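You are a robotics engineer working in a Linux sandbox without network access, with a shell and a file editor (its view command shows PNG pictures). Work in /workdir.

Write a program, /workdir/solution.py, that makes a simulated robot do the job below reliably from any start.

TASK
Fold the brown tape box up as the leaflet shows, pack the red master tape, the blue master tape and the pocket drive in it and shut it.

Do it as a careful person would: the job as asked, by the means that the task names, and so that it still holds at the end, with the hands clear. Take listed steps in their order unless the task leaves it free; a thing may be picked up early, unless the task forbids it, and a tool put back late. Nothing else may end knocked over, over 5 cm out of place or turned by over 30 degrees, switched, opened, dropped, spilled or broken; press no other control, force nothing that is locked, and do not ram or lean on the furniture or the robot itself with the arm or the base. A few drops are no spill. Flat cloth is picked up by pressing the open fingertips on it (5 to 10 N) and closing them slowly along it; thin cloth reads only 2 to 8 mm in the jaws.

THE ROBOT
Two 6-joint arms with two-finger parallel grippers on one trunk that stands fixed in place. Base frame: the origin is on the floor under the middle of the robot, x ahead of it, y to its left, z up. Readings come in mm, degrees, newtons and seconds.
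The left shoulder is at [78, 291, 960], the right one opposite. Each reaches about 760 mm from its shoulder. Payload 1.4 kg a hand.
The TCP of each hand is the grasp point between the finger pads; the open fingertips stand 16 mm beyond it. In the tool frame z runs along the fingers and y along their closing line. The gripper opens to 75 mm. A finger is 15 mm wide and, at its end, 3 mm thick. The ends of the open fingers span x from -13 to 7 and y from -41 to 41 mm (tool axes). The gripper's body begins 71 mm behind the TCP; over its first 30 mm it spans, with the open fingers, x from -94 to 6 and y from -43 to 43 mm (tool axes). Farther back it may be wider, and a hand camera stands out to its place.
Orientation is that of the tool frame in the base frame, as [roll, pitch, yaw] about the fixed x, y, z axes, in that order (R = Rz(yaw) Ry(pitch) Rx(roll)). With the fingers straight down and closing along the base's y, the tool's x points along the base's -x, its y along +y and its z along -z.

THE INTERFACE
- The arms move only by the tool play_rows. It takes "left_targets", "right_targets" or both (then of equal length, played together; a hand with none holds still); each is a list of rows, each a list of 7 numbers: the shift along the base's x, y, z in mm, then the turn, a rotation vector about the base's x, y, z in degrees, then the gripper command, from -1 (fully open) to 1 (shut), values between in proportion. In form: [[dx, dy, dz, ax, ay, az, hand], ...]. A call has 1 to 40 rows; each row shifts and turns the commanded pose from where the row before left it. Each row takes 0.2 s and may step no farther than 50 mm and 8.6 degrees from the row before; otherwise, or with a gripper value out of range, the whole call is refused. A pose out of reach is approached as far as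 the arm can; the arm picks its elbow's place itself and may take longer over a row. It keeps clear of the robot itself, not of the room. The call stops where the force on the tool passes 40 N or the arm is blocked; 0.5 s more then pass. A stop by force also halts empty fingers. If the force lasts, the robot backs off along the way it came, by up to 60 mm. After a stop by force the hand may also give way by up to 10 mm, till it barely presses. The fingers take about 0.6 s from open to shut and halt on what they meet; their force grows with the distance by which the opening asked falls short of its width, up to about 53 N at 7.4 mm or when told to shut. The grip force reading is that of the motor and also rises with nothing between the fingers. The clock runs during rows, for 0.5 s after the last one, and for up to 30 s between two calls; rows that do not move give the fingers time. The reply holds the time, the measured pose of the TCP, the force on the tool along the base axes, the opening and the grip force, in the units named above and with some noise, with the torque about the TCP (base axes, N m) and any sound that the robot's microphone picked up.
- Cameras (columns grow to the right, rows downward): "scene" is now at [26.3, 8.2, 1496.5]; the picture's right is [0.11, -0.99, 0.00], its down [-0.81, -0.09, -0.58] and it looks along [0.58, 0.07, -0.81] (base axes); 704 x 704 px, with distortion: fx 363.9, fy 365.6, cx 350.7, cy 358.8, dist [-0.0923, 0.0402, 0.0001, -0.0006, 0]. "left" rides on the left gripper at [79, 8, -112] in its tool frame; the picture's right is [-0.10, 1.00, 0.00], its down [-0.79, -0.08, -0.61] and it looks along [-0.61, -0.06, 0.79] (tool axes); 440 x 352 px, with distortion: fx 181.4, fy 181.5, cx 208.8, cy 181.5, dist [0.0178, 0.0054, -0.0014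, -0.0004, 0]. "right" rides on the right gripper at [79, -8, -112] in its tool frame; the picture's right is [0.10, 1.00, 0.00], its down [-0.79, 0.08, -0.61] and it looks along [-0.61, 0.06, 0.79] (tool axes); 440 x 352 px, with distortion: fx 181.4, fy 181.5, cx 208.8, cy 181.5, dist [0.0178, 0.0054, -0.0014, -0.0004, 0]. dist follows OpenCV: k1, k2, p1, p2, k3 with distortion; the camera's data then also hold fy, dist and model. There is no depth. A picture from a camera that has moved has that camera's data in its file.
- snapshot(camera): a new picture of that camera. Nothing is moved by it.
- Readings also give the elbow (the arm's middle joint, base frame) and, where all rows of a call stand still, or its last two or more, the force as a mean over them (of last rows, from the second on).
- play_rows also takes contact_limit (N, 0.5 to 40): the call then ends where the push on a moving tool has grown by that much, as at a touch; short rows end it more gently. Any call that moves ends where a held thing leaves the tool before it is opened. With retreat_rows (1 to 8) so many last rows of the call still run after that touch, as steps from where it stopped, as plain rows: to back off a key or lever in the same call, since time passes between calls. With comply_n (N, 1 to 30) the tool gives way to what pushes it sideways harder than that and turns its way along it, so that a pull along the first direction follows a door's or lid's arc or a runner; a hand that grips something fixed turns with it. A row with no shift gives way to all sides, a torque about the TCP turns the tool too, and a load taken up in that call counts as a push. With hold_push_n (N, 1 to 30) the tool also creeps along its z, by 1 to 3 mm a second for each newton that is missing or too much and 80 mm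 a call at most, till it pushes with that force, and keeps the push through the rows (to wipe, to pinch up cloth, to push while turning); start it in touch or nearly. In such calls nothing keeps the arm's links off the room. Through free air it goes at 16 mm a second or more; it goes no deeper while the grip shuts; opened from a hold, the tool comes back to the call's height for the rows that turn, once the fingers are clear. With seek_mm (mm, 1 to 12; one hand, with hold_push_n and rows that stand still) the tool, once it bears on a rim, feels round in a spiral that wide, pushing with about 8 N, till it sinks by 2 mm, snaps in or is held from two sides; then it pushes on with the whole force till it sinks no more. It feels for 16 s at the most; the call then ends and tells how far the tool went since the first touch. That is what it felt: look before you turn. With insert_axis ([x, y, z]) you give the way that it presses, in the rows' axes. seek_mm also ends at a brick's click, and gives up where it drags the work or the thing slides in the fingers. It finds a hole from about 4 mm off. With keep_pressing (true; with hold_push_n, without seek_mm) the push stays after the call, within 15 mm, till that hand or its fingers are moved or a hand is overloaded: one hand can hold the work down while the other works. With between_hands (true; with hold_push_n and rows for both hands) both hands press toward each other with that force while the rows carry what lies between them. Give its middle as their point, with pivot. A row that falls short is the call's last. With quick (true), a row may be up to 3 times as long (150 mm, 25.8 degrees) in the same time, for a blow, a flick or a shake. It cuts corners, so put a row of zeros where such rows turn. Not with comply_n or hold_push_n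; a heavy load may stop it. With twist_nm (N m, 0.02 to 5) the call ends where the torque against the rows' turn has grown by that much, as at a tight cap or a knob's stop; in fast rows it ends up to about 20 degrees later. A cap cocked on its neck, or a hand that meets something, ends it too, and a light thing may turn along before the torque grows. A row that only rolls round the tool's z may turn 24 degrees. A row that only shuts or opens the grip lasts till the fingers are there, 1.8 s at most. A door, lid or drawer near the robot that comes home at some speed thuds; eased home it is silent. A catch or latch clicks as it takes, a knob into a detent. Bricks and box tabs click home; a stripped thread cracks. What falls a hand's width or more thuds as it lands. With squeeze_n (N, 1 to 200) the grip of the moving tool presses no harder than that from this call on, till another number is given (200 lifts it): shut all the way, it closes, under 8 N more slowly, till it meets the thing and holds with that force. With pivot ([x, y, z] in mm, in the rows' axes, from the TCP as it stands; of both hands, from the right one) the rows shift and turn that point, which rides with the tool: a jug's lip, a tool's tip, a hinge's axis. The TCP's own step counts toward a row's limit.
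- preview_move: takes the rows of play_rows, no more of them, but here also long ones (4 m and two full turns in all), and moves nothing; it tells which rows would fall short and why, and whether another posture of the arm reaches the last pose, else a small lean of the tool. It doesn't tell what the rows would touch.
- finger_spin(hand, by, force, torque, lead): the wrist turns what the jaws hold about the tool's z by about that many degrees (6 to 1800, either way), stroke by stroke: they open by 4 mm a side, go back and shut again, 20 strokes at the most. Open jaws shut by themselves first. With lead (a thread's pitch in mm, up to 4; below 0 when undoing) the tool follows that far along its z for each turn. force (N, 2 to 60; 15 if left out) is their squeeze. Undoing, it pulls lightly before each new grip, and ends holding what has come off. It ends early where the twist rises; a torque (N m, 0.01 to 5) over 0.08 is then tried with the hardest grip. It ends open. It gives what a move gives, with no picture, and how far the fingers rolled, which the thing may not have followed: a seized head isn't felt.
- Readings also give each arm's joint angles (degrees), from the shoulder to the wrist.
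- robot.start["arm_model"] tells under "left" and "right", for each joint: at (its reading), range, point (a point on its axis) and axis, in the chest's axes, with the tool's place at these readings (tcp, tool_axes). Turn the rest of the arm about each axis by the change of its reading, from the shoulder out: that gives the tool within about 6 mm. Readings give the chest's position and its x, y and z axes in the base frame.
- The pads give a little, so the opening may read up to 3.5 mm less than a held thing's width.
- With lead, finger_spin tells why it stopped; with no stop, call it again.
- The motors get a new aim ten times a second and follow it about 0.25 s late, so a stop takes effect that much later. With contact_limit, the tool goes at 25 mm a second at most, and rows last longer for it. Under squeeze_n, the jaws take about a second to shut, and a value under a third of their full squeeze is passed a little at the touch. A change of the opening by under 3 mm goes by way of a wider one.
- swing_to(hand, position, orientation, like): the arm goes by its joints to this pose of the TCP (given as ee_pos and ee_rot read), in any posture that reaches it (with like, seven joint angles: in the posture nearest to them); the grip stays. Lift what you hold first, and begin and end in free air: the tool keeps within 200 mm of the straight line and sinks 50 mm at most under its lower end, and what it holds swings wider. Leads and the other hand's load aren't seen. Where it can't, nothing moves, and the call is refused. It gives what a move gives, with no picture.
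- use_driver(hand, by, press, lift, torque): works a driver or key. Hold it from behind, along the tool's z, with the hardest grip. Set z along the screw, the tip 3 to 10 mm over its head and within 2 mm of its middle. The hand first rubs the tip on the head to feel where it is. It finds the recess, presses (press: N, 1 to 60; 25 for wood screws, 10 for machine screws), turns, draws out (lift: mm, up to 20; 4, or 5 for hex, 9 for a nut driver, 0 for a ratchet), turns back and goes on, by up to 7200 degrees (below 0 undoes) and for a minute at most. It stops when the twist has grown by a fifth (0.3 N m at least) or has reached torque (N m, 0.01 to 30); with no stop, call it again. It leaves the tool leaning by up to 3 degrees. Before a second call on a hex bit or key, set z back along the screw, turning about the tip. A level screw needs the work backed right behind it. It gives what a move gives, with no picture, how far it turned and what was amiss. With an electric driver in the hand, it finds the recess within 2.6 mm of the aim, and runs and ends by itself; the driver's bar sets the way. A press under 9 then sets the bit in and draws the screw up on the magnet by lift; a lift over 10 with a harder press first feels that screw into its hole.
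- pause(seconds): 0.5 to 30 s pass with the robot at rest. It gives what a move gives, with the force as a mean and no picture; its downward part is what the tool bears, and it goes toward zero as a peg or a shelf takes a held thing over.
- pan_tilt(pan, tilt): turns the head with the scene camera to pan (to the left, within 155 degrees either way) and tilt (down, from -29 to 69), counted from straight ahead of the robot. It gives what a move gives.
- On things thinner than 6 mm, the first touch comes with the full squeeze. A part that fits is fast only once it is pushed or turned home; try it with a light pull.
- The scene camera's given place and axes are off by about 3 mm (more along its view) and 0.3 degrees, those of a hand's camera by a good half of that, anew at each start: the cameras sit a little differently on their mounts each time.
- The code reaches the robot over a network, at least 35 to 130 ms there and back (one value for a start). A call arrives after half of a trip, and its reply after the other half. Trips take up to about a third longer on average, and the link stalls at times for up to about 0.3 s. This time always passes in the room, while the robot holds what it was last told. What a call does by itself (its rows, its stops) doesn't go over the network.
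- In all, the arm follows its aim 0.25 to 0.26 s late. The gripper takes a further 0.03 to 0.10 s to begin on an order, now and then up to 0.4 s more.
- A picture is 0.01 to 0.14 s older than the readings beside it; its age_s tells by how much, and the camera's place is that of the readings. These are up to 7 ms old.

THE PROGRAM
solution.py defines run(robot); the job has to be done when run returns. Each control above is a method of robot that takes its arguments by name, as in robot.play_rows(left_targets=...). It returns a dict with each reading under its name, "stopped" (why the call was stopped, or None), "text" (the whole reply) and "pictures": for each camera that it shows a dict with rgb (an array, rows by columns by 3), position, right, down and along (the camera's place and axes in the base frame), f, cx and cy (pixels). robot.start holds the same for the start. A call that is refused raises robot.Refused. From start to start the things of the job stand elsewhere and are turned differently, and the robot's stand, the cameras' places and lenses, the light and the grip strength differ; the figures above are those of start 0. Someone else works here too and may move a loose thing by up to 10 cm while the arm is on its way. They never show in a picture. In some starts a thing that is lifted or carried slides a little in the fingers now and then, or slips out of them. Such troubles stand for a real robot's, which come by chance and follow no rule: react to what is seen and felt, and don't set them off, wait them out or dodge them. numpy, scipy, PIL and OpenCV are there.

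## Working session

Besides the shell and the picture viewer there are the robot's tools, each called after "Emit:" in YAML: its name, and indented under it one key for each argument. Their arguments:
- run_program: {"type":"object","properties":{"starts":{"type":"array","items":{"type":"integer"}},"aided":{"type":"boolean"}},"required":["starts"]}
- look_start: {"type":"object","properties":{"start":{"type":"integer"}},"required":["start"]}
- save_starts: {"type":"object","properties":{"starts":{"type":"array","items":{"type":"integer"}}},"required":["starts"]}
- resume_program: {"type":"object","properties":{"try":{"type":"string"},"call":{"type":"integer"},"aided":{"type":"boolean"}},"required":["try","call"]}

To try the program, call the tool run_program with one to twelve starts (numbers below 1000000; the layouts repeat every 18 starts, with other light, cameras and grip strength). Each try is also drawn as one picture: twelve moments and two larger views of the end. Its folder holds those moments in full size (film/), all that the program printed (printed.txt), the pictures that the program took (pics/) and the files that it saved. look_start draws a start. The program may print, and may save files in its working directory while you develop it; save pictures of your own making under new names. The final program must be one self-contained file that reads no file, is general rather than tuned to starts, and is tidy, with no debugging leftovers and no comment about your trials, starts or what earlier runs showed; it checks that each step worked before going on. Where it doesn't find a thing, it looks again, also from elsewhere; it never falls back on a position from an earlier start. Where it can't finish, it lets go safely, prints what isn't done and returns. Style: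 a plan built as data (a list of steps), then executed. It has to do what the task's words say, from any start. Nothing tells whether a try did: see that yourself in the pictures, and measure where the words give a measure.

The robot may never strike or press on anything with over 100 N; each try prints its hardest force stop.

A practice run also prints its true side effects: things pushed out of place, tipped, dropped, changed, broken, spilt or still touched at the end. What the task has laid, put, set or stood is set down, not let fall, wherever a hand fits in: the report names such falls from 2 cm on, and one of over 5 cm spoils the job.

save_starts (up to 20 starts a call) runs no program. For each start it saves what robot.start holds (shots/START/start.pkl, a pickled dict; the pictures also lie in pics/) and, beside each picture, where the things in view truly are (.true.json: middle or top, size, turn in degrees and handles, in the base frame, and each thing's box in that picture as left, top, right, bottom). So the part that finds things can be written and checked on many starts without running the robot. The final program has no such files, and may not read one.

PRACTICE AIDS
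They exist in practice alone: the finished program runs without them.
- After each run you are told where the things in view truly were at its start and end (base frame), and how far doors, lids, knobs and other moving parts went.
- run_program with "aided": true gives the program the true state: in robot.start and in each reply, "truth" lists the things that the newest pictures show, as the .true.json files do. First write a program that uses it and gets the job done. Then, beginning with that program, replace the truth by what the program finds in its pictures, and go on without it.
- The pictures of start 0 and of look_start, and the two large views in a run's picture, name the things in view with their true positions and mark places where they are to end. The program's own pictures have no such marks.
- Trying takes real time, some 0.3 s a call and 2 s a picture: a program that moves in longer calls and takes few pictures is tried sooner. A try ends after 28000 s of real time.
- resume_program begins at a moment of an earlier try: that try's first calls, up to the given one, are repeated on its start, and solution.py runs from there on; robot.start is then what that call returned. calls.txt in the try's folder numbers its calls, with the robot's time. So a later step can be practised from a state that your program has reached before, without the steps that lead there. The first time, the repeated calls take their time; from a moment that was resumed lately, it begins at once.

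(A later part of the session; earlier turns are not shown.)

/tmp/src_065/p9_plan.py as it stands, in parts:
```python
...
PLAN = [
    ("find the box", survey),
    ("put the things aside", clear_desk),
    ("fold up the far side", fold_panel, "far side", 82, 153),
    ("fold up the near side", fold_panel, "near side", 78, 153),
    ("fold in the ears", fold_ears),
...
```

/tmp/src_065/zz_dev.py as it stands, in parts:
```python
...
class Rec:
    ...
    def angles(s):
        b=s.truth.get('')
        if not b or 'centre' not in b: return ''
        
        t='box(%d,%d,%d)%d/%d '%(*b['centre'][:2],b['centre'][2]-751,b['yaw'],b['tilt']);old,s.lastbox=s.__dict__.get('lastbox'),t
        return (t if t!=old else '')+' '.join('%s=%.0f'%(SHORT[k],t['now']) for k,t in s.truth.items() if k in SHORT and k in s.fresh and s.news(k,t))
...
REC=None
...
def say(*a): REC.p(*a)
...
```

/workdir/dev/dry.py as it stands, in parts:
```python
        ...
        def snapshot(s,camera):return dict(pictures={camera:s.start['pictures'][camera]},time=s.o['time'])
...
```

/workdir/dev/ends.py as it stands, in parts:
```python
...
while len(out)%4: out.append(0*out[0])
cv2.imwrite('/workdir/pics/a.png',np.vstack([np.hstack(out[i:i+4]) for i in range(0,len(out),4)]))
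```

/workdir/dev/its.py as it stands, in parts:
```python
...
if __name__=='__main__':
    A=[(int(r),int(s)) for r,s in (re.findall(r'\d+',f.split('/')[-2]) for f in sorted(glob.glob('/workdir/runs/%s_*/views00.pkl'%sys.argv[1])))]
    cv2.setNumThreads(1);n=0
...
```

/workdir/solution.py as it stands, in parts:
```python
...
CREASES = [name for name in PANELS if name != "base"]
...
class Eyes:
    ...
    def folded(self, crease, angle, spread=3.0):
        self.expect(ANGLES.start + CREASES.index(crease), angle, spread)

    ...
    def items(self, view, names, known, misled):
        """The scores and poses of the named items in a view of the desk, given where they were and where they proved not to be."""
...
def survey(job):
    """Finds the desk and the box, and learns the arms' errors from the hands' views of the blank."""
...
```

```bash
cd /workdir && sed -n 886,1128p solution.py
```

```text
            scores = soft[np.arange(len(soft)), index].sum(1) - 0.3 * (trials ** 2).sum(1)
            best = trials[np.argsort(-scores)[:60]]
            middle, spread = best.mean(0), np.linalg.cholesky(1.3 * np.cov(best.T) + 1e-4 * np.eye(UNKNOWNS))
        return root @ middle

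    def overhead(self, view, image, frame, count, pitch, height):
        """An image of a view, redrawn as from above at a height, count cells to each side of a frame's origin."""
        line = pitch * np.arange(-count, count + 1, dtype=np.float32)
        plane = frame.seen_from(self.camera(view))
        origin, axes = plane.at(0, 0, height).astype(np.float32), plane.axes.astype(np.float32)
        pixels = view.pixels(origin + line[:, None, None] * axes[:, 0] + line[:, None] * axes[:, 1]).astype(np.float32)
        return cv2.remap(image, pixels, None, cv2.INTER_LINEAR)

    def match(self, view, names, centre, reach, pitch, yaws):
        """For each named item, the scores and the poses of its best matches near a centre.

        Colour counts only in the head's view, since labels glare in the hands' views; there the word on the drive helps.
        """
        clipped = 4 * np.maximum(view.rgb - 235, 0) * (view.camera == "scene")
        image = np.dstack([np.log(view.rgb + clipped + 20), 1 - self.hidden(view)]).astype(np.float32)
        cells, margin = int(reach / pitch), int(64 / pitch)
        line, best = pitch * np.arange(-cells - margin, cells + margin + 1), {name: [] for name in names}
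        size = lambda length: 2 * int(length / pitch / 2) + 1
        step = max(1, int(round((2.5 if view.camera == "scene" else 1.5) / pitch)))

        def at(plane, x, y):
            i, j = (margin + int(round(d / pitch)) for d in (x, y))
            return plane[i:i + 2 * cells + 1, j:j + 2 * cells + 1]
        for yaw in yaws:
            frame = on_table((*centre, yaw))
            eye = frame.local(self.camera(view).origin)
            foot, top = (self.overhead(view, image, frame, cells + margin, pitch, height) for height in (0, THICK))
            edges = {}
            for axis in (0, 1):
                sharp = []
                for plane in (foot, top):
                    smooth = cv2.blur(plane, (size(20), 1) if axis == 0 else (1, size(20)))
                    ahead, behind = np.roll(smooth, step, axis), np.roll(smooth, -step, axis)
                    change = cv2.transform(cv2.absdiff(ahead, behind), np.array([[1, 1, 1, 0]], np.float32))
                    sharp.append(np.where(ahead[..., 3] + behind[..., 3] > 1.9, change / (change + 0.25), 0.3))
                for sign in (1, -1):
                    faces_eye = np.expand_dims(sign * (eye[axis] - line) > 0, 1 - axis)
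                    edges[axis, sign] = np.where(faces_eye, *sharp)
            patch = cv2.blur(top, (size(12), size(50)))
            label, body = at(patch, 0, 14), at(patch, 0, -14)
            lighter = (label[..., :3].sum(-1) > body[..., :3].sum(-1))[..., None]
            label, body = np.where(lighter, label, body), np.where(lighter, body, label)
            tint, yellow = body[..., 0] - body[..., 1] - label[..., 0] + label[..., 1], body[..., 1] - body[..., 2]
            strip = cv2.blur(top[..., 1], (size(4), size(32)))
            lettering = np.minimum(at(strip, 0, 10), at(strip, 0, -10)) - at(strip, 0, 0)
            glare = at(cv2.blur((top[..., 1] > np.log(250)).astype(np.float32), (size(40), size(80))), 0, 0) > 0.15
            lettering = np.maximum(lettering, np.where(glare, 0.03, -0.01))
            colours = {"pocket drive": np.minimum(0.03 + 2 * lettering, label[..., 2] - np.log(72)),
                       "red tape": np.minimum(tint, body[..., 0] - body[..., 1] - 0.2 - np.maximum(yellow - 0.1, 0)),
                       "blue tape": np.minimum(0.1 - tint, body[..., 2] - body[..., 0] - 0.2)}
            strokes = np.abs(np.roll(top[..., 1], 1, 0) - np.roll(top[..., 1], -1, 0)) * (top[..., 3] > 0.95)
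            strokes = strokes / (strokes + 0.1 * pitch)
            word, beside, beyond = (cv2.blur(strokes, (size(across), size(along))) for across, along in ((12, 50), (6, 50), (12, 8)))
            word = at(word, 0, 0) - (at(beside, 0, 12) + at(beside, 0, -12) + at(beyond, 38, 0) + at(beyond, -38, 0)) / 4
            x, y = (line[margin:-margin] + (frame.origin @ frame.axes)[axis] for axis in (0, 1))
            unlikely = np.maximum(0.8 - np.minimum(label[..., 3], body[..., 3]), 0) + np.maximum(np.hypot(x[:, None], y) - 780, 0) / 300
            for name in names:
                sides = []
                for (axis, sign), edge in edges.items():
                    out, along = ITEMS[name][axis] / 2, ITEMS[name][1 - axis] / 2 - 12
                    spots = np.linspace(-along, along, 2 + 2 * axis)
                    sides.append(sum(at(edge, *(sign * out, spot)[::1 - 2 * axis]) - 0.5 * at(edge, *(sign * (out + 10), spot)[::1 - 2 * axis])
                                     for spot in spots) / len(spots))
                score = (sum(sides) / 4 + np.minimum.reduce(sides)) / 2 - unlikely
                if view.camera == "scene":
                    score += 2 * np.minimum(colours[name] - 0.15, 0)
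                elif name == "pocket drive":
                    score += 0.7 * np.maximum(word - 0.1, 0)
                for _ in range(3):
                    cell = np.array(np.unravel_index(score.argmax(), score.shape))
                    best[name].append((float(score.max()), vec(*frame.at(*(pitch * (cell - cells)))[:2], yaw)))
                    score = cv2.circle(score, (int(cell[1]), int(cell[0])), int(40 / pitch), -9.0, -1)
        return {name: sorted(found, key=lambda match: -match[0]) for name, found in best.items()}

    def refine(self, view, name, pose, reach=16.0):
        """The score and the pose of an item's best match near a pose; one that is turned much the same way is preferred."""
        matches = self.match(view, [name], pose[:2], reach, 1.5, np.arange(0, 180, 3.0))[name]
        _, best = max(matches, key=lambda match: match[0] + 0.1 * (abs(wrap(match[1][2] - pose[2], 180)) < 15))
        return self.match(view, [name], best[:2], 5.0, 1.0, best[2] + np.arange(-3, 3.1, 1.0))[name][0]

    def items(self, view, names, known, misled):
        """The scores and poses of the named items in a view of the desk, given where they were and where they proved not to be."""
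        matches, found = self.match(view, names, vec(500, -170), 380, 2.5, np.arange(0, 180, 6.0)), {}
        near = lambda pose, places, reach: any(np.linalg.norm(pose[:2] - place[:2]) < reach for place in places)
        packed = [pose for name, pose in known.items() if name not in names and name != self.rig.carrying]
        for name in sorted(names, key=lambda name: "tape" not in name):
            def merit(match):
                score, pose = match
                return (score + 0.1 * near(pose, [known[name]] if name in known else [], 20) - 0.2 * near(pose, misled[name], 20)
                        - near(pose, packed + [other for _, other in found.values()], 46))
            found[name] = self.refine(view, name, max(matches[name], key=merit)[1])
        return found

    def locate(self, view, guesses):
        """Searches the whole desk for the box, as it is now folded."""
        middle, cells, pitch, margin = vec(440, 130), 75, 4.0, 110
        image = self.overhead(view, np.dstack([view.brown, view.light, 1 - self.hidden(view)]), on_table((*middle, 0)),
                              cells + margin, pitch, CARD)
        brown, clear = cv2.GaussianBlur(image[..., 0], (0, 0), 1.0), cv2.erode(image[..., 2], np.ones((5, 5)))
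        slope = np.stack(np.gradient(brown), -1) * (clear / (0.05 * image[..., 1] + 1e-3))[..., None]
        ways = [np.tanh(-slope @ vec(cosd(a), sind(a))).astype(np.float32) for a in range(0, 360, 15)]
        camera, matches = self.camera(view), []
        rows = columns = 2 * cells + 1
        for yaw in np.arange(-60, 61, 2.0):
            box = on_table((*middle, yaw))
            outline = Outline(view, camera.seen_from(box), self.state[ANGLES], view.blank_mask())
            rays = box.world(outline.in_box(self.state[ANGLES], outline.points)[~outline.inner]) - camera.origin
            spots = camera.origin + rays * (TABLE + CARD - camera.origin[2]) / rays[:, 2:]
            planes = np.cross(camera.axes[:, :2] @ (outline.normals[~outline.inner, ::-1] * vec(-1, 1)).T, rays.T, axis=0).T
            score = np.zeros((rows, columns), np.float32)
            for (i, j), plane in zip(np.clip(np.round((spots - box.origin)[:, :2] / pitch).astype(int) + margin, 0, 2 * margin), planes):
                score += ways[int(round(atan2d(plane[1], plane[0]) / 15)) % 24][i:i + rows, j:j + columns]
            cell = np.array(np.unravel_index(score.argmax(), score.shape))
            matches.append((score.max() / len(spots), vec(*(middle + pitch * (cell - cells)), yaw)))
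        matches.sort(key=lambda match: -match[0])
        poses = [self.pose]
        for score, pose in matches:
            if score > 0.85 * matches[0][0] and all(np.any(np.abs(pose - other) > (12, 12, 5)) for other in poses):
                poses.append(pose)
        return self.fit(view, guesses, poses[1:4])

    def desk_edge(self, view):
        """The x of the desk's near edge, from the two long edges of the mat that lies along it."""
        middle, cells, pitch = 440.0, 160, 2.5
        image = self.overhead(view, np.dstack([np.log(view.rgb[..., 2] + 20), 1 - self.hidden(view)]),
                              on_table((middle, -150, 0)), cells, pitch, 0)
        rise = (np.tanh(2 * (image[4:, :, 0] - image[:-4, :, 0])) * (image[4:, :, 1] * image[:-4, :, 1] > 0.9)).sum(1)
        depth = int(MAT_DEPTH / pitch)
        both = rise[depth:] + 0.5 * cv2.dilate(rise, np.ones((7, 1))).ravel()[:-depth]
        return middle + pitch * (both.argmax() + 2 - cells)


# ---------------------------------------------------------------- what is known of the scene

class Job:
    """The robot, and where the box and the things are."""

    def __init__(self, robot):
        self.rig = Rig(robot)
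        self.eyes = Eyes(self.rig)
        self.items, self.packed, self.desk_edge, self.guesses = {}, [], None, [{}]
        self.misled = {name: [] for name in ITEMS}

    @property
    def box(self):
        return self.eyes.box

    def expect(self, *guesses):
        """The box is about to be worked on; its creases will be at one of these guesses when it is next seen."""
        self.guesses = list(guesses)
        self.eyes.moved()

    def see(self, camera, find, doubts, guesses=None):
        """Brings the box's pose, its creases and the arm's errors up to date; gives the view, if it shows the box."""
        view = self.eyes.take(camera)
        for amount in doubts:
            self.eyes.doubt(amount, camera)
            found = find(view, guesses or self.guesses)
            if found:
                self.guesses = [{}]
                return view
        return None

    def look(self, camera, guesses=None, least=0.45):
        return self.see(camera, lambda view, guesses: self.eyes.fit(view, guesses, least=least), (0.2, 1.0), guesses)

    def overview(self):
        """Finds the box with the head's camera, the hands out of the way; where that fails, the head turns and looks again."""
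        self.rig.park(*HANDS)
        for doubts in ((0.3, 1.0, 2.0), (0.3,), (0.3,)):
            view = self.see("scene", self.eyes.locate, doubts)
            if view:
                return view
            self.rig.turn_head()
        raise Trouble("the box is not to be seen")

    def find_items(self):
        """Finds the things that lie on the desk; a faint match is taken only when other views show no better one."""
        names = [name for name in ITEMS if name not in self.packed and name != self.rig.carrying]
        for least in (0.3, 0.3, 0.2):
            view = self.overview()
            found = self.eyes.items(view, names, self.items, self.misled)
            unseen = [name for name in names if found[name][0] < least]
            if not unseen:
                self.items.update({name: pose for name, (_, pose) in found.items()})
                return
            self.rig.turn_head()
        raise Trouble("the %s is not to be seen" % unseen[0])

    def approach(self, hand, aim, height=75.0, from_above=False, least=0.45):
        """Takes a hand to the goal that aim gives, and looks, until the box is seen where it was taken to be.

        A blurred or shaded view from the hand may show fewer edges, as long as the head's camera finds the box.
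        """
        for _ in range(3):
            goal, guesses = aim(), self.guesses
            self.rig.travel(height, **{hand: goal})
            if from_above:
                self.look("scene")
            if not self.look(hand, guesses, least):
                if not self.look("scene", guesses):
                    raise Trouble("the box is not where it was")
                self.look(hand, guesses, 0.3)
            if np.linalg.norm(aim().place - goal.place) < 15:
                return
        raise Trouble("the box does not keep still")

    def station(self, purpose):
        """The pose of the box at which the hands reach what they have to, with the box well on the desk.

        To get behind the lid the left arm swings wide, so the box then lies to the right, away from the room's side wall.
        """
        edge = self.desk_edge
        near = max(310, edge + 16)
        return vec(*{"far side": (max(395, edge + 60), 140, 18),
                     "near side": (near + 80, 130, 22),
                     "walls": (max(402, edge + 60), 128, 12 if edge < 175 else 6 if edge < 275 else 0),
                     "far wing": (max(388, edge + 80), 20, 8),
                     "near wing": (near + 138, 5, 12),
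                     "flap": (max(410, edge + 90), 10, 4),
                     "packing": (max(400, edge + 70), 15, 0),
                     "lid": (max(398, edge + 68), -62, 0)}[purpose])


def survey(job):
    """Finds the desk and the box, and learns the arms' errors from the hands' views of the blank."""
    job.desk_edge = job.eyes.desk_edge(job.overview())
    left = max(230.0, job.box.origin[1] + 20)
    for height, spin in ((140, 0), (100, 80)):
        job.rig.travel(**{hand: Goal(vec(340, y, TABLE + height), rz(-side_of(hand) * spin) @ DOWN, OPEN)
                          for hand, y in zip(HANDS, (left, left - 300))})
        for hand in HANDS:
            job.look(hand)
    job.overview()
    job.eyes.trust_head()


# ---------------------------------------------------------------- pressing and sliding
```

```bash
cd /workdir && ls runs/068_start199/pics | sort -n | tail -75 | tr '\n' ' '; echo; ls runs/068_start198/pics | sort -n | tail -75 | tr '\n' ' '; ls dev src; grep -n -A14 "^ITEMS" solution.py
```

```text
1074_scene.png 1077_right.json 1077_right.png 1080_scene.json 1080_scene.png 1088_scene.json 1088_scene.png 1091_right.json 1091_right.png 1094_scene.json 1094_scene.png 1102_scene.json 1102_scene.png 1105_right.json 1105_right.png 1108_scene.json 1108_scene.png 1116_scene.json 1116_scene.png 1119_right.json 1119_right.png 1122_scene.json 1122_scene.png 1130_scene.json 1130_scene.png 1135_scene.json 1135_scene.png 1138_scene.json 1138_scene.png 1141_right.json 1141_right.png 1144_scene.json 1144_scene.png 1152_scene.json 1152_scene.png 1155_right.json 1155_right.png 1162_scene.json 1162_scene.png 1165_right.json 1165_right.png 1168_scene.json 1168_scene.png 1176_scene.json 1176_scene.png 1179_right.json 1179_right.png 1182_scene.json 1182_scene.png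 1190_scene.json 1190_scene.png 1193_right.json 1193_right.png 1196_scene.json 1196_scene.png 1204_scene.json 1204_scene.png 1207_right.json 1207_right.png 1210_scene.json 1210_scene.png 1218_scene.json 1218_scene.png 1221_right.json 1221_right.png 1224_scene.json 1224_scene.png 1232_scene.json 1232_scene.png 1235_right.json 1235_right.png 1238_scene.json 1238_scene.png 1246_scene.json 1246_scene.png 
1001_scene.png 1004_right.json 1004_right.png 1007_scene.json 1007_scene.png 1015_scene.json 1015_scene.png 1018_right.json 1018_right.png 1025_scene.json 1025_scene.png 1028_right.json 1028_right.png 1031_scene.json 1031_scene.png 1035_right.json 1035_right.png 1038_scene.json 1038_scene.png 1042_right.json 1042_right.png 1045_scene.json 1045_scene.png 1051_scene.json 1051_scene.png 1054_scene.json 1054_scene.png 1057_right.json 1057_right.png 1060_scene.json 1060_scene.png 1064_scene.json 1064_scene.png 1068_right.json 1068_right.png 1071_scene.json 1071_scene.png 1075_scene.json 1075_scene.png 1083_scene.json 1083_scene.png 1086_right.json 1086_right.png 1089_scene.json 1089_scene.png 1093_right.json 1093_right.png 1100_scene.json 1100_scene.png 1103_right.json 1103_right.png 1106_scene.json 1106_scene.png 1114_scene.json 1114_scene.png 1117_right.json 1117_right.png 1120_scene.json 1120_scene.png 1124_right.json 1124_right.png 1127_scene.json 1127_scene.png 1131_scene.json 1131_scene.png 1135_right.json 1135_right.png 1138_scene.json 1138_scene.png 1142_scene.json 1142_scene.png 1150_scene.json 1150_scene.png 1154_scene.json 1154_scene.png dev:
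ba.py
blk.py
calls.py
cam.py
clk.py
close.py
common.py
core.py
d1.py
dry.py
e1.py
e10.py
e11.py
e12.py
e2.py
e3.py
e4.py
e5.py
e6.py
e7.py
e8.py
e9.py
ed.py
ends.py
exp_sweep.py
f1.py
f2.py
f3.py
f4.py
fitk.py
flatfit.py
full.py
hv.py
its.py
kin.py
lag.py
last.sh
left.py
lib.py
lib0.py
lib1.py
lifts.py
lockchk.py
mk.sh
model.py
mont.py
old_skills.py
regress.py
replay.py
rig0.py
stic.py
t.py
tidy.py
wings.py
wt.py

src:
p1_core.py
p2_rig.py
p3_box.py
p4_eyes.py
p5_job.py
p6_fold.py
p7_items.py
p8_lid.py
p9_plan.py
zz_dev.py
711:ITEMS = {"pocket drive": (96.0, 50.0), "red tape": (80.0, 58.0), "blue tape": (80.0, 58.0)}
712-THICK = 16.0
713-MAT_DEPTH = 320.0
714-
715-POSE, ANGLES = slice(0, 3), slice(3, 17)
716-ARM = {"left": slice(17, 29), "right": slice(29, 41)}
717-MOUNT = {"left": slice(41, 47), "right": slice(47, 53), "scene": slice(53, 59)}
718-STATES, UNKNOWNS = 59, 21
719-ARM_SPREAD = vec(1.0, 1.0, 1.2, 2.5, 2.0, 2.0, 0.08, 0.15, 0.4, 14, 10, 8)
720-
721-
722-class Eyes:
723-    """A Kalman filter over the box's pose, its creases, and the errors of the arms and cameras."""
724-
725-    def __init__(self, rig):
```

```bash
cd /workdir && cat > dev/lastp.py <<'E'
import cv2,numpy as np,sys
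out=[]
for f in sys.argv[1:]:
    im=cv2.imread('/workdir/runs/'+f)
    if 'scene' in f: im=im[200:520,150:620]
    im=cv2.resize(im,(640,int(640*im.shape[0]/im.shape[1])),interpolation=cv2.INTER_CUBIC)
    im=(255*(im/255.)**0.7).astype('uint8'); cv2.putText(im,f.replace('/pics',''),(5,18),0,0.55,(0,255,0),1)
    c=np.zeros((512,640,3),'uint8');c[:im.shape[0]]=im[:512];out.append(c)
while len(out)%2: out.append(0*out[0])
cv2.imwrite('/workdir/pics/a.png',np.vstack([np.hstack(out[i:i+2]) for i in range(0,len(out),2)]))
E
python3 dev/lastp.py 068_start199/pics/1238_scene.png 068_start199/pics/1235_right.png 068_start198/pics/1138_scene.png 068_start198/pics/1135_right.png; cat dev/its.py | head -40
```

```text
import sys;sys.path.insert(0,'/workdir/dev')
from full import *
import json
from multiprocessing import Pool
def err(name,pose,T):
    T=[t for t in T if ('drive' in t['name'])==('drive' in name)]
    if not T: return None
    t=min(T,key=lambda t:np.hypot(*(pose[:2]-t['centre'][:2])));return np.r_[pose[:2]-t['centre'][:2],wrap(pose[2]-t['yaw'],180)]
def line(tag,E,v,T,names=list(ITEMS)):
    F=E.items(v,names,{},{n:[] for n in ITEMS});o=[]
    for n,(s,p) in F.items():
        e=err(n,p,T)
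        if e is not None and (s<.42 or np.abs(e).max()>13): o.append('%s %.2f %s %s'%(n,s,p.round(),e.round()))
    return (tag,o)
def job(a):
    if a[0]=='shot':
        st=pickle.load(open('/workdir/shots/%d/start.pkl'%a[1],'rb'));j=Job(types.SimpleNamespace(start=st));v=View('scene',st['pictures']['scene'],j.rig)
        T=[t for t in json.load(open('/workdir/shots/%d/pics/000_scene.true.json'%a[1]))['things'] if 'tape' in t['name'] and 'box' not in t['name'] or 'drive' in t['name']]
        return [line(a,j.eyes,v,T)]
    V=[d for d in views(*a) if d.get('item') and d['cam']=='scene'];ns=sorted({d['n'] for d in V});out=[]
    for n in ns[:1]+ns[1::max(1,len(ns)//3)][:3]:
        D=[d for d in V if d['n']==n];E=Eyes(FakeRig());E.state[:]=D[0]['state'];out.append(line((a,n),E,mkview(D[0]),D[0]['items'],[d['item'] for d in D]))
    return out
if __name__=='__main__':
    A=[(int(r),int(s)) for r,s in (re.findall(r'\d+',f.split('/')[-2]) for f in sorted(glob.glob('/workdir/runs/%s_*/views00.pkl'%sys.argv[1])))]
    cv2.setNumThreads(1);n=0
    for out in Pool(2).imap(job,A):
        for tag,o in out:
            n+=1
            if o: print(tag,o)
    print(n,'views')
```

View /workdir/pics/a.png

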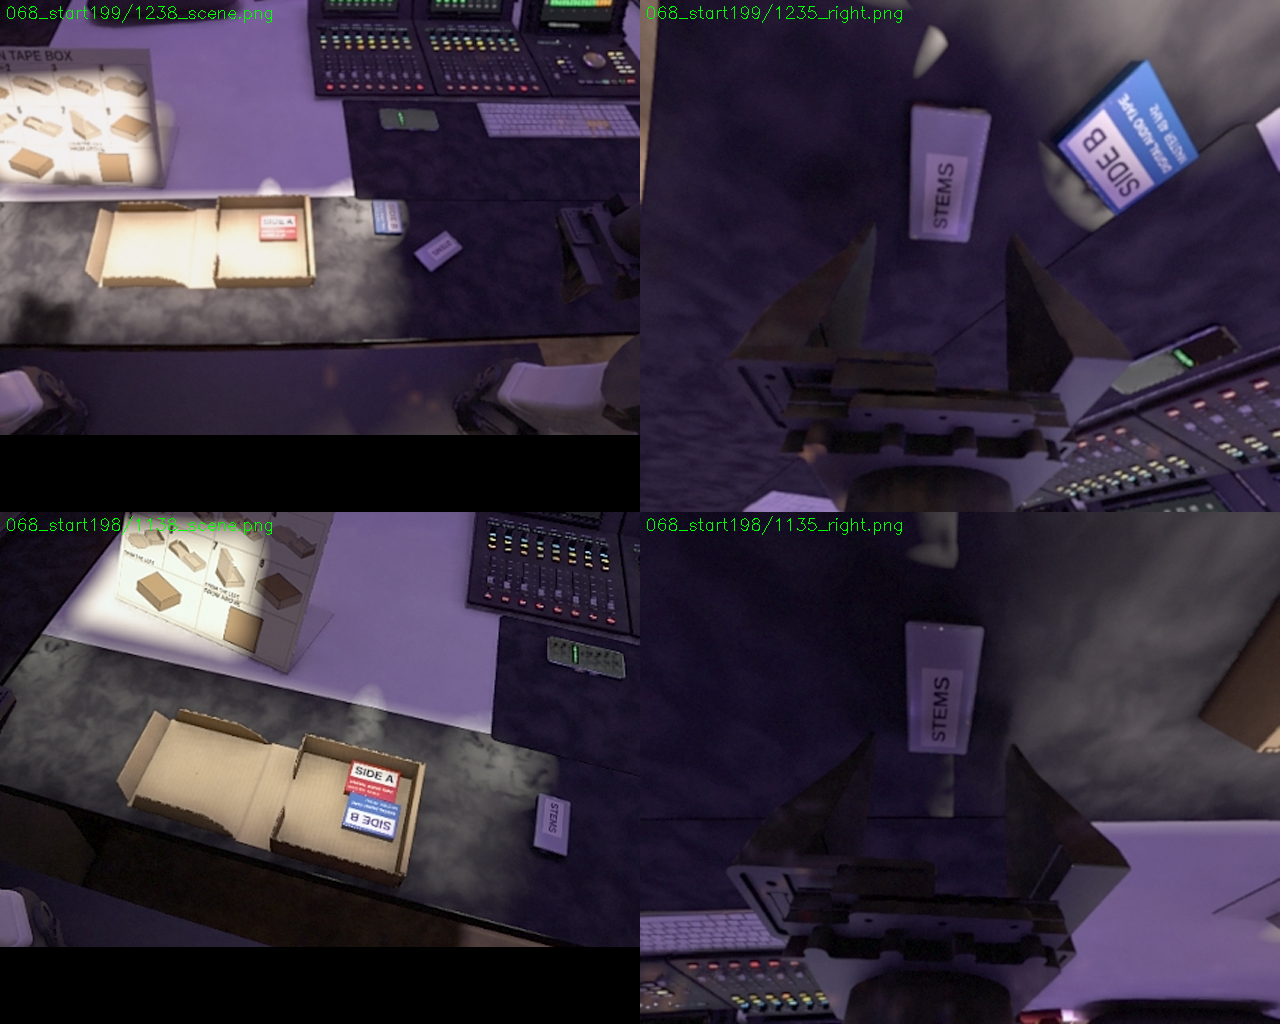

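```bash
cd /workdir && cat dev/full.py; cat runs/068_start198/pics/1138_scene.json | head -c 700; echo; ls runs/068_start198/pics/*.png | xargs -n1 basename | sort -n | awk -F_ '$1>560 && $1<760' | tr '\n' ' '; echo; awk '$1>=590 && $1<=700' runs/068_start198/calls.txt | grep -v "play_rows$" | tr '\n' ';'
```

```text
import pickle,glob,sys,types
for f in sorted(glob.glob('/workdir/src/p[0-9]*.py')): exec(compile(open(f).read(),f,'exec'))
np.set_printoptions(suppress=True,precision=1,linewidth=220)
def views(r,s): return sum([pickle.load(open(f,'rb')) for f in sorted(glob.glob('/workdir/runs/%03d_start%d/views*.pkl'%(r,s)))],[])
def mkjob(state=None,edge=250):
    st=pickle.load(open('/workdir/shots/0/start.pkl','rb'));j=Job(types.SimpleNamespace(start=st));j.desk_edge=edge
    if state is not None: j.eyes.state[:]=state
    return j
def say(*a): pass
class FakeRig(Rig):
    def __init__(s): s.errors={};s.carrying=None
    def laden(s,h): return False
def mkview(d):
    rig=FakeRig();rig.reading={**{h+'_joint angles':np.insert(d['joints'][h],2,0) for h in HANDS},**{h+'_grip_width':d['openings'][h] for h in HANDS}}
    v=View(d['cam'],d['pic'],rig);v.laden=d['laden'];return v
def truepose(d): c,y=d['truth'][''];return vec(*c[:2],y)
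def flatish(d): return d['truth'][''][0][2]<754
def trueangles(d): return np.array([d['truth'].get(n,0) for n in CREASES],float)
def reference(V,rounds=2):
    E=Eyes(FakeRig());vs=[(d,mkview(d)) for d in V if 'found' in d and flatish(d)];P0=E.covariance.copy()
    for r in range(rounds):
        E.covariance=P0*(1 if r==0 else .3);ok=0
        for d,v in vs:
            if r==0 and not ok: E.state[17:]=vs[4][0]['state'][17:]
            for i,(a,s) in enumerate(zip(truepose(d),(.6,.6,.35))): E.expect(i,a,s)
            for n,a in zip(CREASES,trueangles(d)): E.folded(n,a,.7)
            ok+=E.fit(v)
    return E,ok,len(vs)
def relerr(d,ref,hand,state=None):
    state=d['state'] if state is None else state;q=d['joints'][hand]
    f=lambda s,p:(lambda t,R:on_table(p).local(t+R@TIP))(*true_pose(hand,q,s[ARM[hand]]))
    return f(state,state[:3])-f(ref,truepose(d))
def sheet(ims,n=4,f='/workdir/pics/a.png'):
    ims=list(ims)+[ims[0]*0]*(-len(ims)%n);cv2.imwrite(f,np.vstack([np.hstack(ims[i:i+n]) for i in range(0,len(ims),n)])[:,:,::-1])
def show(v,k=1.4,g=.7): return cv2.resize(((v.rgb/255.)**g*255).astype('uint8'),None,fx=k,fy=k,interpolation=cv2.INTER_CUBIC)
def crop(v,im,k): 
    if v.camera!='scene': return im[::-1,::-1].copy()
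    h,w=round(352*k),round(440*k);return im[int(230*k):int(230*k)+h,int(60*k):int(60*k)+w].copy()
def draw(E,v,k=1.2,angles=None):
    im=show(v,k);o=E.outline(v,angles)
    for u,s,i in zip(o.at,o.support(),o.inner): cv2.circle(im,tuple(((u+.5)*k-.5).round().astype(int)),1,((0,255,0),(0,120,255))[int(i)] if s>.5 else (255,0,0),-1)
    return crop(v,im,k)
def attruth(d,ref):
    E=Eyes(FakeRig());E.state[:]=ref;E.state[:3]=truepose(d);E.state[ANGLES]=trueangles(d);return E
def getref(r,s):
    import os;f='/workdir/runs/%03d_start%d/ref.pkl'%(r,s)
    if not os.path.exists(f): pickle.dump(reference([d for d in views(r,s) if 'found' in d][:70])[0].state,open(f,'wb'))
    return pickle.load(open(f,'rb'))
{"position": [23.5, 20.7, 1496.2], "right": [0.286, -0.9582, 0.0], "down": [-0.7808, -0.233, -0.5798], "along": [0.5555, 0.1658, -0.8148], "f": 389.8, "cx": 350.7, "cy": 358.8, "fy": 391.7, "dist": [-0.0923, 0.0402, 0.0001, -0.0006, 0], "model": "radial", "age_s": 0.05}
561_left.png 571_scene.png 573_left.png 582_scene.png 584_left.png 587_right.png 592_scene.png 595_scene.png 598_right.png 606_right.png 611_right.png 614_scene.png 617_right.png 624_scene.png 627_right.png 635_right.png 645_scene.png 648_scene.png 651_right.png 658_scene.png 661_right.png 668_scene.png 671_right.png 674_scene.png 682_scene.png 686_scene.png 689_right.png 692_scene.png 696_scene.png 700_scene.png 708_scene.png 711_right.png 714_scene.png 718_scene.png 722_right.png 729_scene.png 732_right.png 739_scene.png 742_right.png 745_scene.png 753_scene.png 758_scene.png 
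590 1155.7 s pause;591 1155.7 s snapshot;598 1169.0 s pause;599 1169.0 s snapshot;603 1175.8 s swing_to;604 1176.6 s swing_to;605 1177.3 s swing_to;606 1178.1 s swing_to;608 1185.0 s pause;609 1185.1 s snapshot;611 1189.9 s pause;612 1190.0 s snapshot;614 1198.3 s pause;615 1198.4 s snapshot;621 1212.6 s pause;622 1212.7 s snapshot;624 1220.2 s pause;625 1220.2 s snapshot;631 1231.1 s pause;632 1231.1 s snapshot;634 1238.9 s pause;635 1238.9 s snapshot;637 1243.3 s pause;638 1243.3 s snapshot;645 1261.0 s pause;646 1261.0 s snapshot;647 1266.1 s pan_tilt;649 1268.1 s pause;650 1268.2 s snapshot;652 1275.6 s pause;653 1275.6 s snapshot;655 1279.7 s pause;656 1279.8 s snapshot;657 1285.3 s pan_tilt;659 1287.3 s pause;660 1287.4 s snapshot;661 1292.4 s pan_tilt;663 1294.4 s pause;664 1294.5 s snapshot;671 1311.0 s pause;672 1311.0 s snapshot;674 1318.5 s pause;675 1318.5 s snapshot;677 1322.6 s pause;678 1322.7 s snapshot;679 1327.5 s pan_tilt;681 1329.5 s pause;682 1329.6 s snapshot;685 1338.5 s pause;686 1338.5 s snapshot;692 1348.9 s pause;693 1349.0 s snapshot;695 1356.6 s pause;696 1356.7 s snapshot;
```

```bash
cd /workdir && cat > dev/strip.py <<'E'
import cv2,numpy as np,sys,json,glob
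def crop(f,c=(420,-130,760),r=(125,80),S=(425,272)):
    im=cv2.imread(f)
    if 'scene' not in f: return cv2.resize(im[::-1,::-1][70:],S)
    j=json.load(open(f[:-4]+'.json'))
    d=np.array(c,float)-j['position']; x,y,z=(d@np.array(j[k]) for k in ('right','down','along'))
    u,v=j['f']*x/z+j['cx'],j['f']*y/z+j['cy'];k=S[0]/2/r[0]
    return cv2.warpAffine(im,np.array([[k,0,S[0]/2-u*k],[0,k,S[1]/2-v*k]]),S,flags=cv2.INTER_CUBIC)
out=[]
for n in sys.argv[2:]:
    f=glob.glob('/workdir/runs/%s/pics/%03d_*.png'%(sys.argv[1],int(n)))[0]
    c=(255*(crop(f)/255.)**0.7).astype('uint8');cv2.putText(c,n,(5,20),0,0.7,(0,255,0),2);out.append(c)
while len(out)%3: out.append(0*out[0])
cv2.imwrite('/workdir/pics/a.png',np.vstack([np.hstack(out[i:i+3]) for i in range(0,len(out),3)]))
E
python3 dev/strip.py 068_start198 595 606 611 614 617 624 627 635 645
```

```text
(no output)
```

View /workdir/pics/a.png

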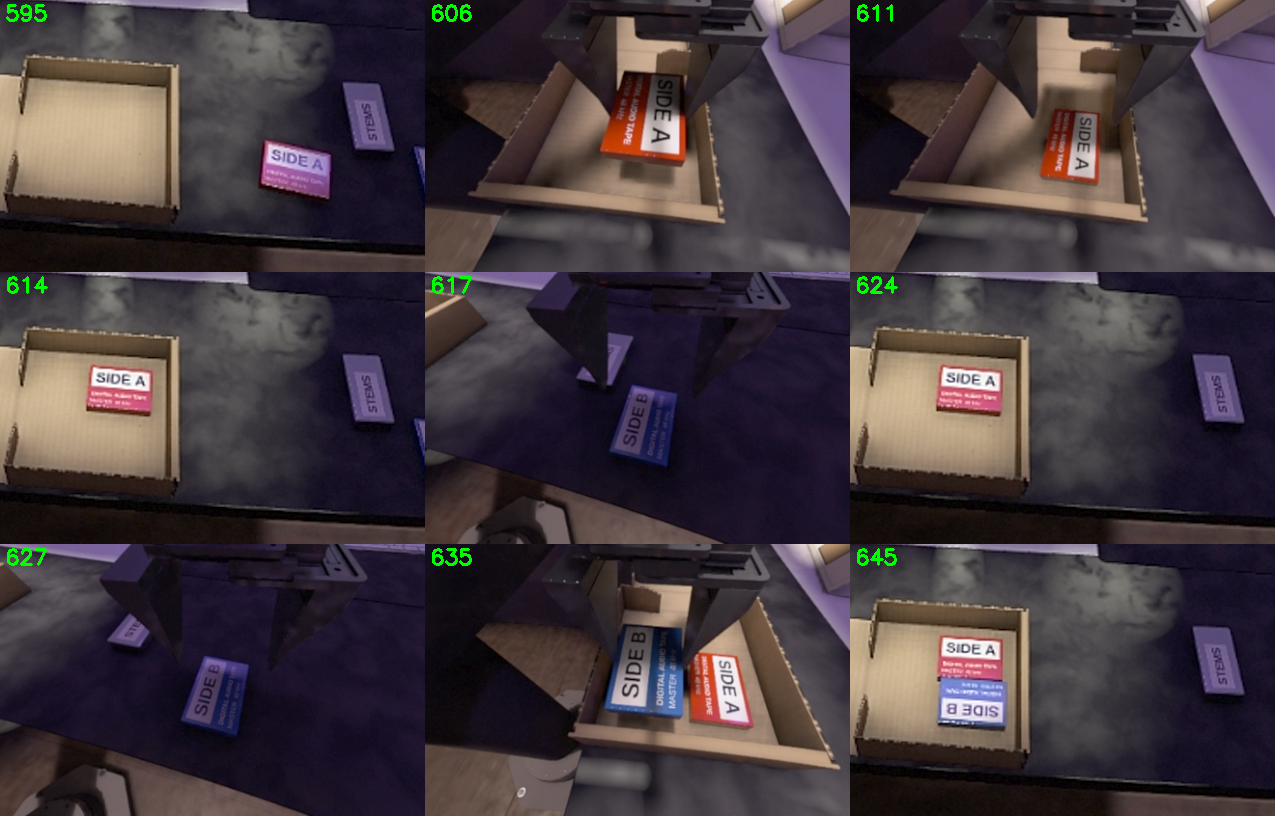

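```bash
cd /workdir && ls runs/068_start202/pics/*.png | xargs -n1 basename | sort -n | awk -F_ '$1>190' | sed 's/.png//' | tr '\n' ' '; echo; awk '$1>=215' runs/068_start202/calls.txt | awk '{printf "%s:%s%s ",$1,int($2),($4=="play_rows"?"":substr($4,1,2))}'; grep -n "say(\|tell(" src/p6_fold.py | tail -22; cat dev/tidy.py | head -30
```

```text
196_left 205_left 215_scene 218_right 221_left 228_left 263_scene 268_scene 271_left 276_scene 279_left 284_right 330_scene 335_scene 338_left 343_right 387_scene 392_scene 395_left 400_right 445_scene 450_scene 453_left 458_scene 461_left 466_right 506_scene 511_scene 514_left 519_right 
215:422 216:422 217:424 218:425 219:426 220:427 221:428 222:429 223:431 224:435 225:436 226:437 227:439 228:444 229:445pa 230:445sn 231:449sw 232:450sw 233:451 234:452pa 235:453sn 236:460 237:461pa 238:461sn 239:464 240:466 241:472 242:473pa 243:473sn 244:479 245:480pa 246:480sn 247:483 248:485 249:489 250:490pa 251:490sn 252:491 253:494 254:495 255:496 256:497 257:498 258:499 259:500 260:501 261:503 262:504 263:506 264:507 265:508 266:509 267:510 268:512 269:514 270:515 271:517 272:519 273:521 274:523 275:524 276:527 277:529 278:530 279:532 280:534 281:536 282:537 283:539 284:540 285:543 286:546 287:547sw 288:548 289:549 290:551 291:556 292:557sw 293:558pa 294:558sn 295:563sw 296:564sw 297:565 298:566pa 299:566sn 300:572 301:573pa 302:573sn 303:576 304:578 305:582 306:583pa 307:583sn 308:585 309:585 310:586 311:587 312:588 313:589 314:591 315:592 316:593 317:594 318:596 319:597 320:598 321:599 322:600 323:602 324:604 325:605 326:607 327:609 328:611 329:613 330:615 331:617 332:619 333:620 334:622 335:624 336:626 337:628 338:629 339:631 340:633 341:636 342:637sw 343:638 344:639 345:641 346:646 347:647sw 348:648pa 349:648sn 350:653sw 351:654sw 352:655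 353:656pa 354:656sn 355:662 356:663pa 357:663sn 358:666 359:668 360:672 361:673pa 362:673sn 363:675 364:676 365:677 366:677 367:678 368:679 369:681 370:682 371:682 372:683 373:685 374:686 375:686 376:687 377:689 378:690 379:692 380:694 381:696 382:698 383:700 384:702 385:704 386:706 387:708 388:710 389:712 390:713 391:716 392:717 393:719 394:721 395:722 396:724 397:728 398:729sw 399:730 400:731 401:733 402:738 403:739sw 404:740pa 405:740sn 406:745sw 407:745sw 408:747 409:748pa 410:748sn 411:755 412:756pa 413:756sn 414:760 415:761 416:767 417:768pa 418:768sn 419:774 420:775pa 421:775sn 422:778 423:780 424:784 425:785pa 426:785sn 427:787 428:788 429:789 430:790 431:791 432:792 433:793 434:794 435:795 436:796 437:798 438:799 439:800 440:800 441:803 442:804 443:805 444:808 445:810 446:812 447:814 448:815 449:818 450:819 451:821 452:823 453:825 454:827 455:828 456:830 457:831 458:834 459:837 460:838 461:840 462:842 463:846 464:847pa 465:848sn 466:852sw 467:853sw 468:854 469:855pa 470:855sn 471:862 472:863pa 473:863sn 474:866 475:868 476:872 477:873pa 478:873sn 479:875 480:876 481:877 482:878 483:879 484:880 485:882 486:883 487:884 488:885 489:886 490:888 491:888 492:890 493:891 494:893 495:895 496:897 497:897 498:900 499:903 500:904sw 501:905sw 502:908 503:909sw 504:909sw 505:914 113:        say('  pry from %.0f tilt %.0f:' % (angle, tilt), *trace, self.seated, REC.angles())  # DEV
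131:        say('  lift from %.0f tilt %.0f: w %.0f>%.0f' % (angle, tilt, w0, rig.width(hand)), self.seated, REC.angles())  # DEV
146:        say('  over from %.0f tilt %.0f w %.0f/%.0f' % (angle, tilt, rig.width(hand), way[-1].opening), self.seated, rig.force(hand).round(), REC.angles())  # DEV
188:                say('  stopped', str(error)[20:70], REC.angles())  # DEV
202:        say('  ears', {SHORT[name]: round(job.eyes.angle(name)) for name in EARS}, REC.angles())  # DEV
234:        say('  ear %.0f %.0f' % (start, first), rig.width(hand), REC.angles())  # DEV
254:            tell(job, hand, 'f%s' % (job.box.axes.T @ extra)[1:].round())  # DEV
313:    tell(job, 'left', 'square')  # DEV
324:    tell(job, 'left', 'lifted')  # DEV
326:    tell(job, 'right', 'under')  # DEV
374:    say('  hinge error %.0f' % error)  # DEV
379:        tell(job, 'right', 'd%.0f r%.0f m%.0f o%.0f' % (direction, radius, moment, outward))  # DEV
421:        tell(job, 'right', 'shut')  # DEV
433:    tell(JOB, 'right', 'off')  # DEV
442:    tell(job, 'right', 'top')  # DEV
import glob,re,subprocess,ast
src=''.join(open(f).read() for f in sorted(glob.glob('/workdir/src/p[0-9]*.py')))
out=''.join(l for l in src.splitlines(True) if not l.rstrip().endswith('# DEV'))
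ast.parse(out);open('/workdir/solution.py','w').write(out)
for w in ('say(','tell(','check(','check_item','keep(','REC','JOB','DEV','AIMS','GO_ON'): assert w not in out,w
print(len(out.splitlines()),'lines; longest',max(map(len,out.splitlines())))
```

```bash
cd /workdir && cat >> src/zz_dev.py <<'E'
def resumed(job,angles):
    REC.snapshot(camera='scene');say('resumed',REC.angles())
    for n,a in angles.items(): job.eyes.folded(n,a,3.)
    for n,t in REC.truth.items():
        if n in CREASES and 'now' in t: job.eyes.folded(n,t['now'],2.)
    survey(job)
WALLS={'far side':85,'near side':85,'far front ear':86,'near front ear':86,'far back ear':92,'near back ear':92}
def resume(k,angles=WALLS): PLAN[:k]=[('resume',resumed,angles)]
E
sed -n 722,836p solution.py; sed -n 400,445p src/p6_fold.py; cat src/p9_plan.py | sed -n 20,60p; dev/mk.sh 'OVERRIDE=0;GO_ON=False;resume(5);STOP=2;ATTEMPTS=1'
```

```text
class Eyes:
    """A Kalman filter over the box's pose, its creases, and the errors of the arms and cameras."""

    def __init__(self, rig):
        self.rig, self.state, spread = rig, np.zeros(STATES), np.full(STATES, 0.02)
        for hand in HANDS:
            self.state[ARM[hand]][6:9] = 0.03, 0.25, 0.5
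            spread[ARM[hand]] = ARM_SPREAD
            spread[MOUNT[hand]] = 1.3, 1.3, 1.8, 0.17, 0.17, 0.17
            rig.errors[hand] = self.state[ARM[hand]]
        spread[MOUNT["scene"]] = 2.5, 2.5, 3.5, 0.25, 0.25, 0.25
        self.covariance = np.diag(spread ** 2)
        self.pinned, self.random = set(), np.random.default_rng(0)

    @property
    def pose(self):
        return self.state[POSE].copy()

    @property
    def box(self):
        return on_table(self.pose)

    def angle(self, crease):
        return self.state[ANGLES][CREASES.index(crease)]

    def expect(self, index, value, spread):
        self.state[index] = value
        self.covariance[index, :] = self.covariance[:, index] = 0
        self.covariance[index, index] = spread ** 2

    def folded(self, crease, angle, spread=3.0):
        self.expect(ANGLES.start + CREASES.index(crease), angle, spread)

    def pin(self, crease, angle):
        """The crease is locked at an angle for good."""
        self.folded(crease, angle, 0.3)
        self.pinned.add(crease)

    def moved(self, pose=None, spread=4.0):
        """The box was touched, or put at a pose."""
        if pose is not None:
            self.state[POSE] = pose
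        self.covariance[POSE, POSE] += np.diag(vec(spread, spread, spread / 3) ** 2)

    def doubt(self, amount, camera):
        """Lets the box's pose and its folded creases drift by some share of their range, and a camera's arm a little."""
        self.moved(spread=12 * amount)
        loose = [abs(self.angle(crease)) > 2 and crease not in self.pinned for crease in CREASES]
        self.covariance[ANGLES, ANGLES] += np.diag(vec(*loose) * (7 * amount) ** 2)
        if camera in HANDS:
            self.covariance[ARM[camera], ARM[camera]] += np.diag((0.04 * ARM_SPREAD) ** 2)

    def take(self, camera):
        self.rig.wait(0.5)
        return View(camera, self.rig.robot.snapshot(camera=camera)["pictures"][camera], self.rig)

    def camera(self, view, state=None):
        """Where a view's camera truly is."""
        state = self.state if state is None else state
        frame = view.given
        if view.camera in HANDS:
            q = view.joints[view.camera]
            read, true = Frame(*forward(view.camera, q)[:2]), Frame(*true_pose(view.camera, q, state[ARM[view.camera]]))
            mount = frame.seen_from(read)
            frame = Frame(true.at(*mount.origin), true.axes @ mount.axes)
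        return frame.nudged(state[MOUNT[view.camera]])

    def hidden(self, view):
        """The part of a view that the robot itself covers."""
        mask, camera = view.blank_mask(), self.camera(view)
        if view.camera == "scene":
            view.paint(mask, camera.local(np.array([(x, y, 960) for x in (-40, 130) for y in np.linspace(-360, 360, 7)])))
        for hand in HANDS:
            errors = self.state[ARM[hand]]
            tcp, axes, joints, _ = forward(hand, bent(hand, view.joints[hand], errors))
            tool = Frame(tcp + errors[9:12], axes).seen_from(camera)
            parts = gripper_parts(view.openings[hand], view.laden[hand])
            if hand != view.camera:
                parts.append(np.vstack([vec(85, 0, -118) + 28 * CUBE, vec(-10, 0, -135) + 14 * CUBE]))
                for a, b, radius in zip(joints[1:4], joints[2:5], (48, 42, 42)):
                    ends = camera.local(np.array([a, b]) + errors[9:12])
                    view.paint(mask, np.vstack([end + radius * CUBE for end in np.linspace(*ends, 4)]))
            for part in parts:
                view.paint(mask, tool.world(part))
        return cv2.dilate(mask, np.ones((5, 5), np.uint8))

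    def outline(self, view, angles=None):
        return Outline(view, self.camera(view).seen_from(self.box), self.state[ANGLES] if angles is None else angles,
                       self.hidden(view))

    def trust_head(self):
        """Takes the head's camera as the reference from now on."""
        for index in range(MOUNT["scene"].start, MOUNT["scene"].stop):
            self.expect(index, self.state[index], 0.01)

    def fit(self, view, guesses=({},), poses=(), least=0.45):
        """Fits the box's silhouette to a view, for each guess at the angles of creases; says whether the box was found.

        It is sought near its last pose and near the given ones; least is the share of its edges that has to show.
        """
        hidden, trials, before = self.hidden(view), [], (self.state.copy(), self.covariance.copy())
        for pose in [(), *poses]:
            for guess in guesses:
                for index, (value, spread) in enumerate(zip(pose, (8.0, 8.0, 3.0))):
                    self.expect(index, value, spread)
                for crease, angle in guess.items():
                    self.folded(crease, angle, 4.0 if crease == "front wall" else 8.5)
                trials.append(self.trial(view, hidden, least))
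                self.state[:], self.covariance = before[0], before[1].copy()
        _, state, covariance = max(trials, key=lambda trial: trial[0])
        if state is None:
            return False
        self.state[:], self.covariance = state, covariance
        return True

        return Goal(job.box.at(*place), job.box.axes @ rx(np.interp(angle, (50, 90), (48, 22))) @ DOWN, 58, outer,
                    [(outer, force * job.box.axes @ normal)], pace=12.0)
    job.approach("right", lambda: pushing(wall, 0, 40), height=100.0)
    job.expect(FRONT_LOCKED, *FRONT_SPRUNG)
    job.rig.go("right", pushing(wall, 0, 40), pushing(wall - 8, 0))
    follow(job, "right", [pushing(angle, 6) for angle in np.linspace(wall, 90, 4)[1:]], sideways=0.5)


def lock_front(job):
    """Presses the inner wall down, then shuts the jaws on both walls and rocks them until the tabs drop into their slots."""
    rig, box = job.rig, job.box
    if sabotage(1): return  # DEV

    def closing(width, height, push, lean):
        outer, inner = fingertip(-1, width), fingertip(1, width)
        return Goal(box.at(-10, -99, height), box.axes @ rx(lean) @ DOWN, width, outer, [(inner, -push * Z), (outer, 2 * box.axes @ Y)], pace=8.0)
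    follow(job, "right", [closing(*stage) for stage in ((39, 38, 8, 9), (33, 24, 8, 5), (27, 14, 5, 2), (20, 10, 3, 0))], sideways=0.0)
    if sabotage(2): return  # DEV
    shut, clicks = closing(9, 10, 0, 0).but(opening=0), rig.clicks
    for _ in range(4):
        rig.go("right", shut.but(rows=3), shut.but(rows=5), squeeze=200)
        tell(job, 'right', 'shut')  # DEV
        if rig.clicks > clicks or rig.width("right") > 25:
            break
        for lean in (-6, -12, 6):
            rig.go("right", closing(9, 10, 0, lean).but(opening=0, force=-8 * Z, rows=4), squeeze=24)
    rig.go("right", shut.but(rows=3), squeeze=10)


def leave_front(rig):
    loose = rig.goal["right"].eased().about(TIP)
    loose = loose.but(opening=max(26, min(OPEN, rig.width("right") + 14)))
    rig.go("right", loose, loose.but(place=vec(*loose.place[:2], TABLE + 118), pace=25.0, rows=1), squeeze=200)
    tell(JOB, 'right', 'off')  # DEV


def press_front(job):
    """Presses the inner wall home with the flank of the shut fingers."""
    goal = lambda height: Goal(job.box.at(-10, -81, height), job.box.axes @ rx(48) @ DOWN, 0)
    job.approach("right", lambda: goal(80))
    pressing = goal(48).but(force=job.box.axes @ vec(0, -4, -24), rows=5)
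    job.rig.go("right", goal(80), goal(58).but(pace=10.0), goal(48).but(pace=5.0), pressing, pressing.but(rows=12))
    tell(job, 'right', 'top')  # DEV
    lift_off(job.rig, "right", 35)
    job.eyes.moved()
]
ATTEMPTS = 6


def attempt(job, action, arguments):
    """Does one step; after a trouble it clears the hands, looks anew and tries again. Gives the last trouble, if any."""
    trouble = None
    for _ in range(ATTEMPTS):
        try:
            if trouble:
                job.rig.back_off()
                job.overview()
            action(job, *arguments)
            return None
        except Exception as error:
            trouble = error
            print("trouble:", error)
            say('TROUBLE', str(error)[:150], REC.angles(), '' if isinstance(error, Trouble) else traceback.format_exc()[-700:])  # DEV
    return trouble


def run(robot):
    job = Job(robot)
    globals()['JOB'] = job  # DEV
    for index, (_, action, *arguments) in enumerate(PLAN):
        say('=====', PLAN[index][0], 't=%.0f' % job.rig.reading['time'], REC.angles())  # DEV
        trouble = attempt(job, action, arguments)
        if trouble and GO_ON: continue  # DEV
        if trouble:
            with contextlib.suppress(Trouble, robot.Refused):
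                job.rig.back_off()
                job.rig.park(*HANDS)
            print("Not done: %s (%s)." % ("; ".join(step[0] for step in PLAN[index:]), trouble))
            return
    print("The box is folded, packed and shut.")
```

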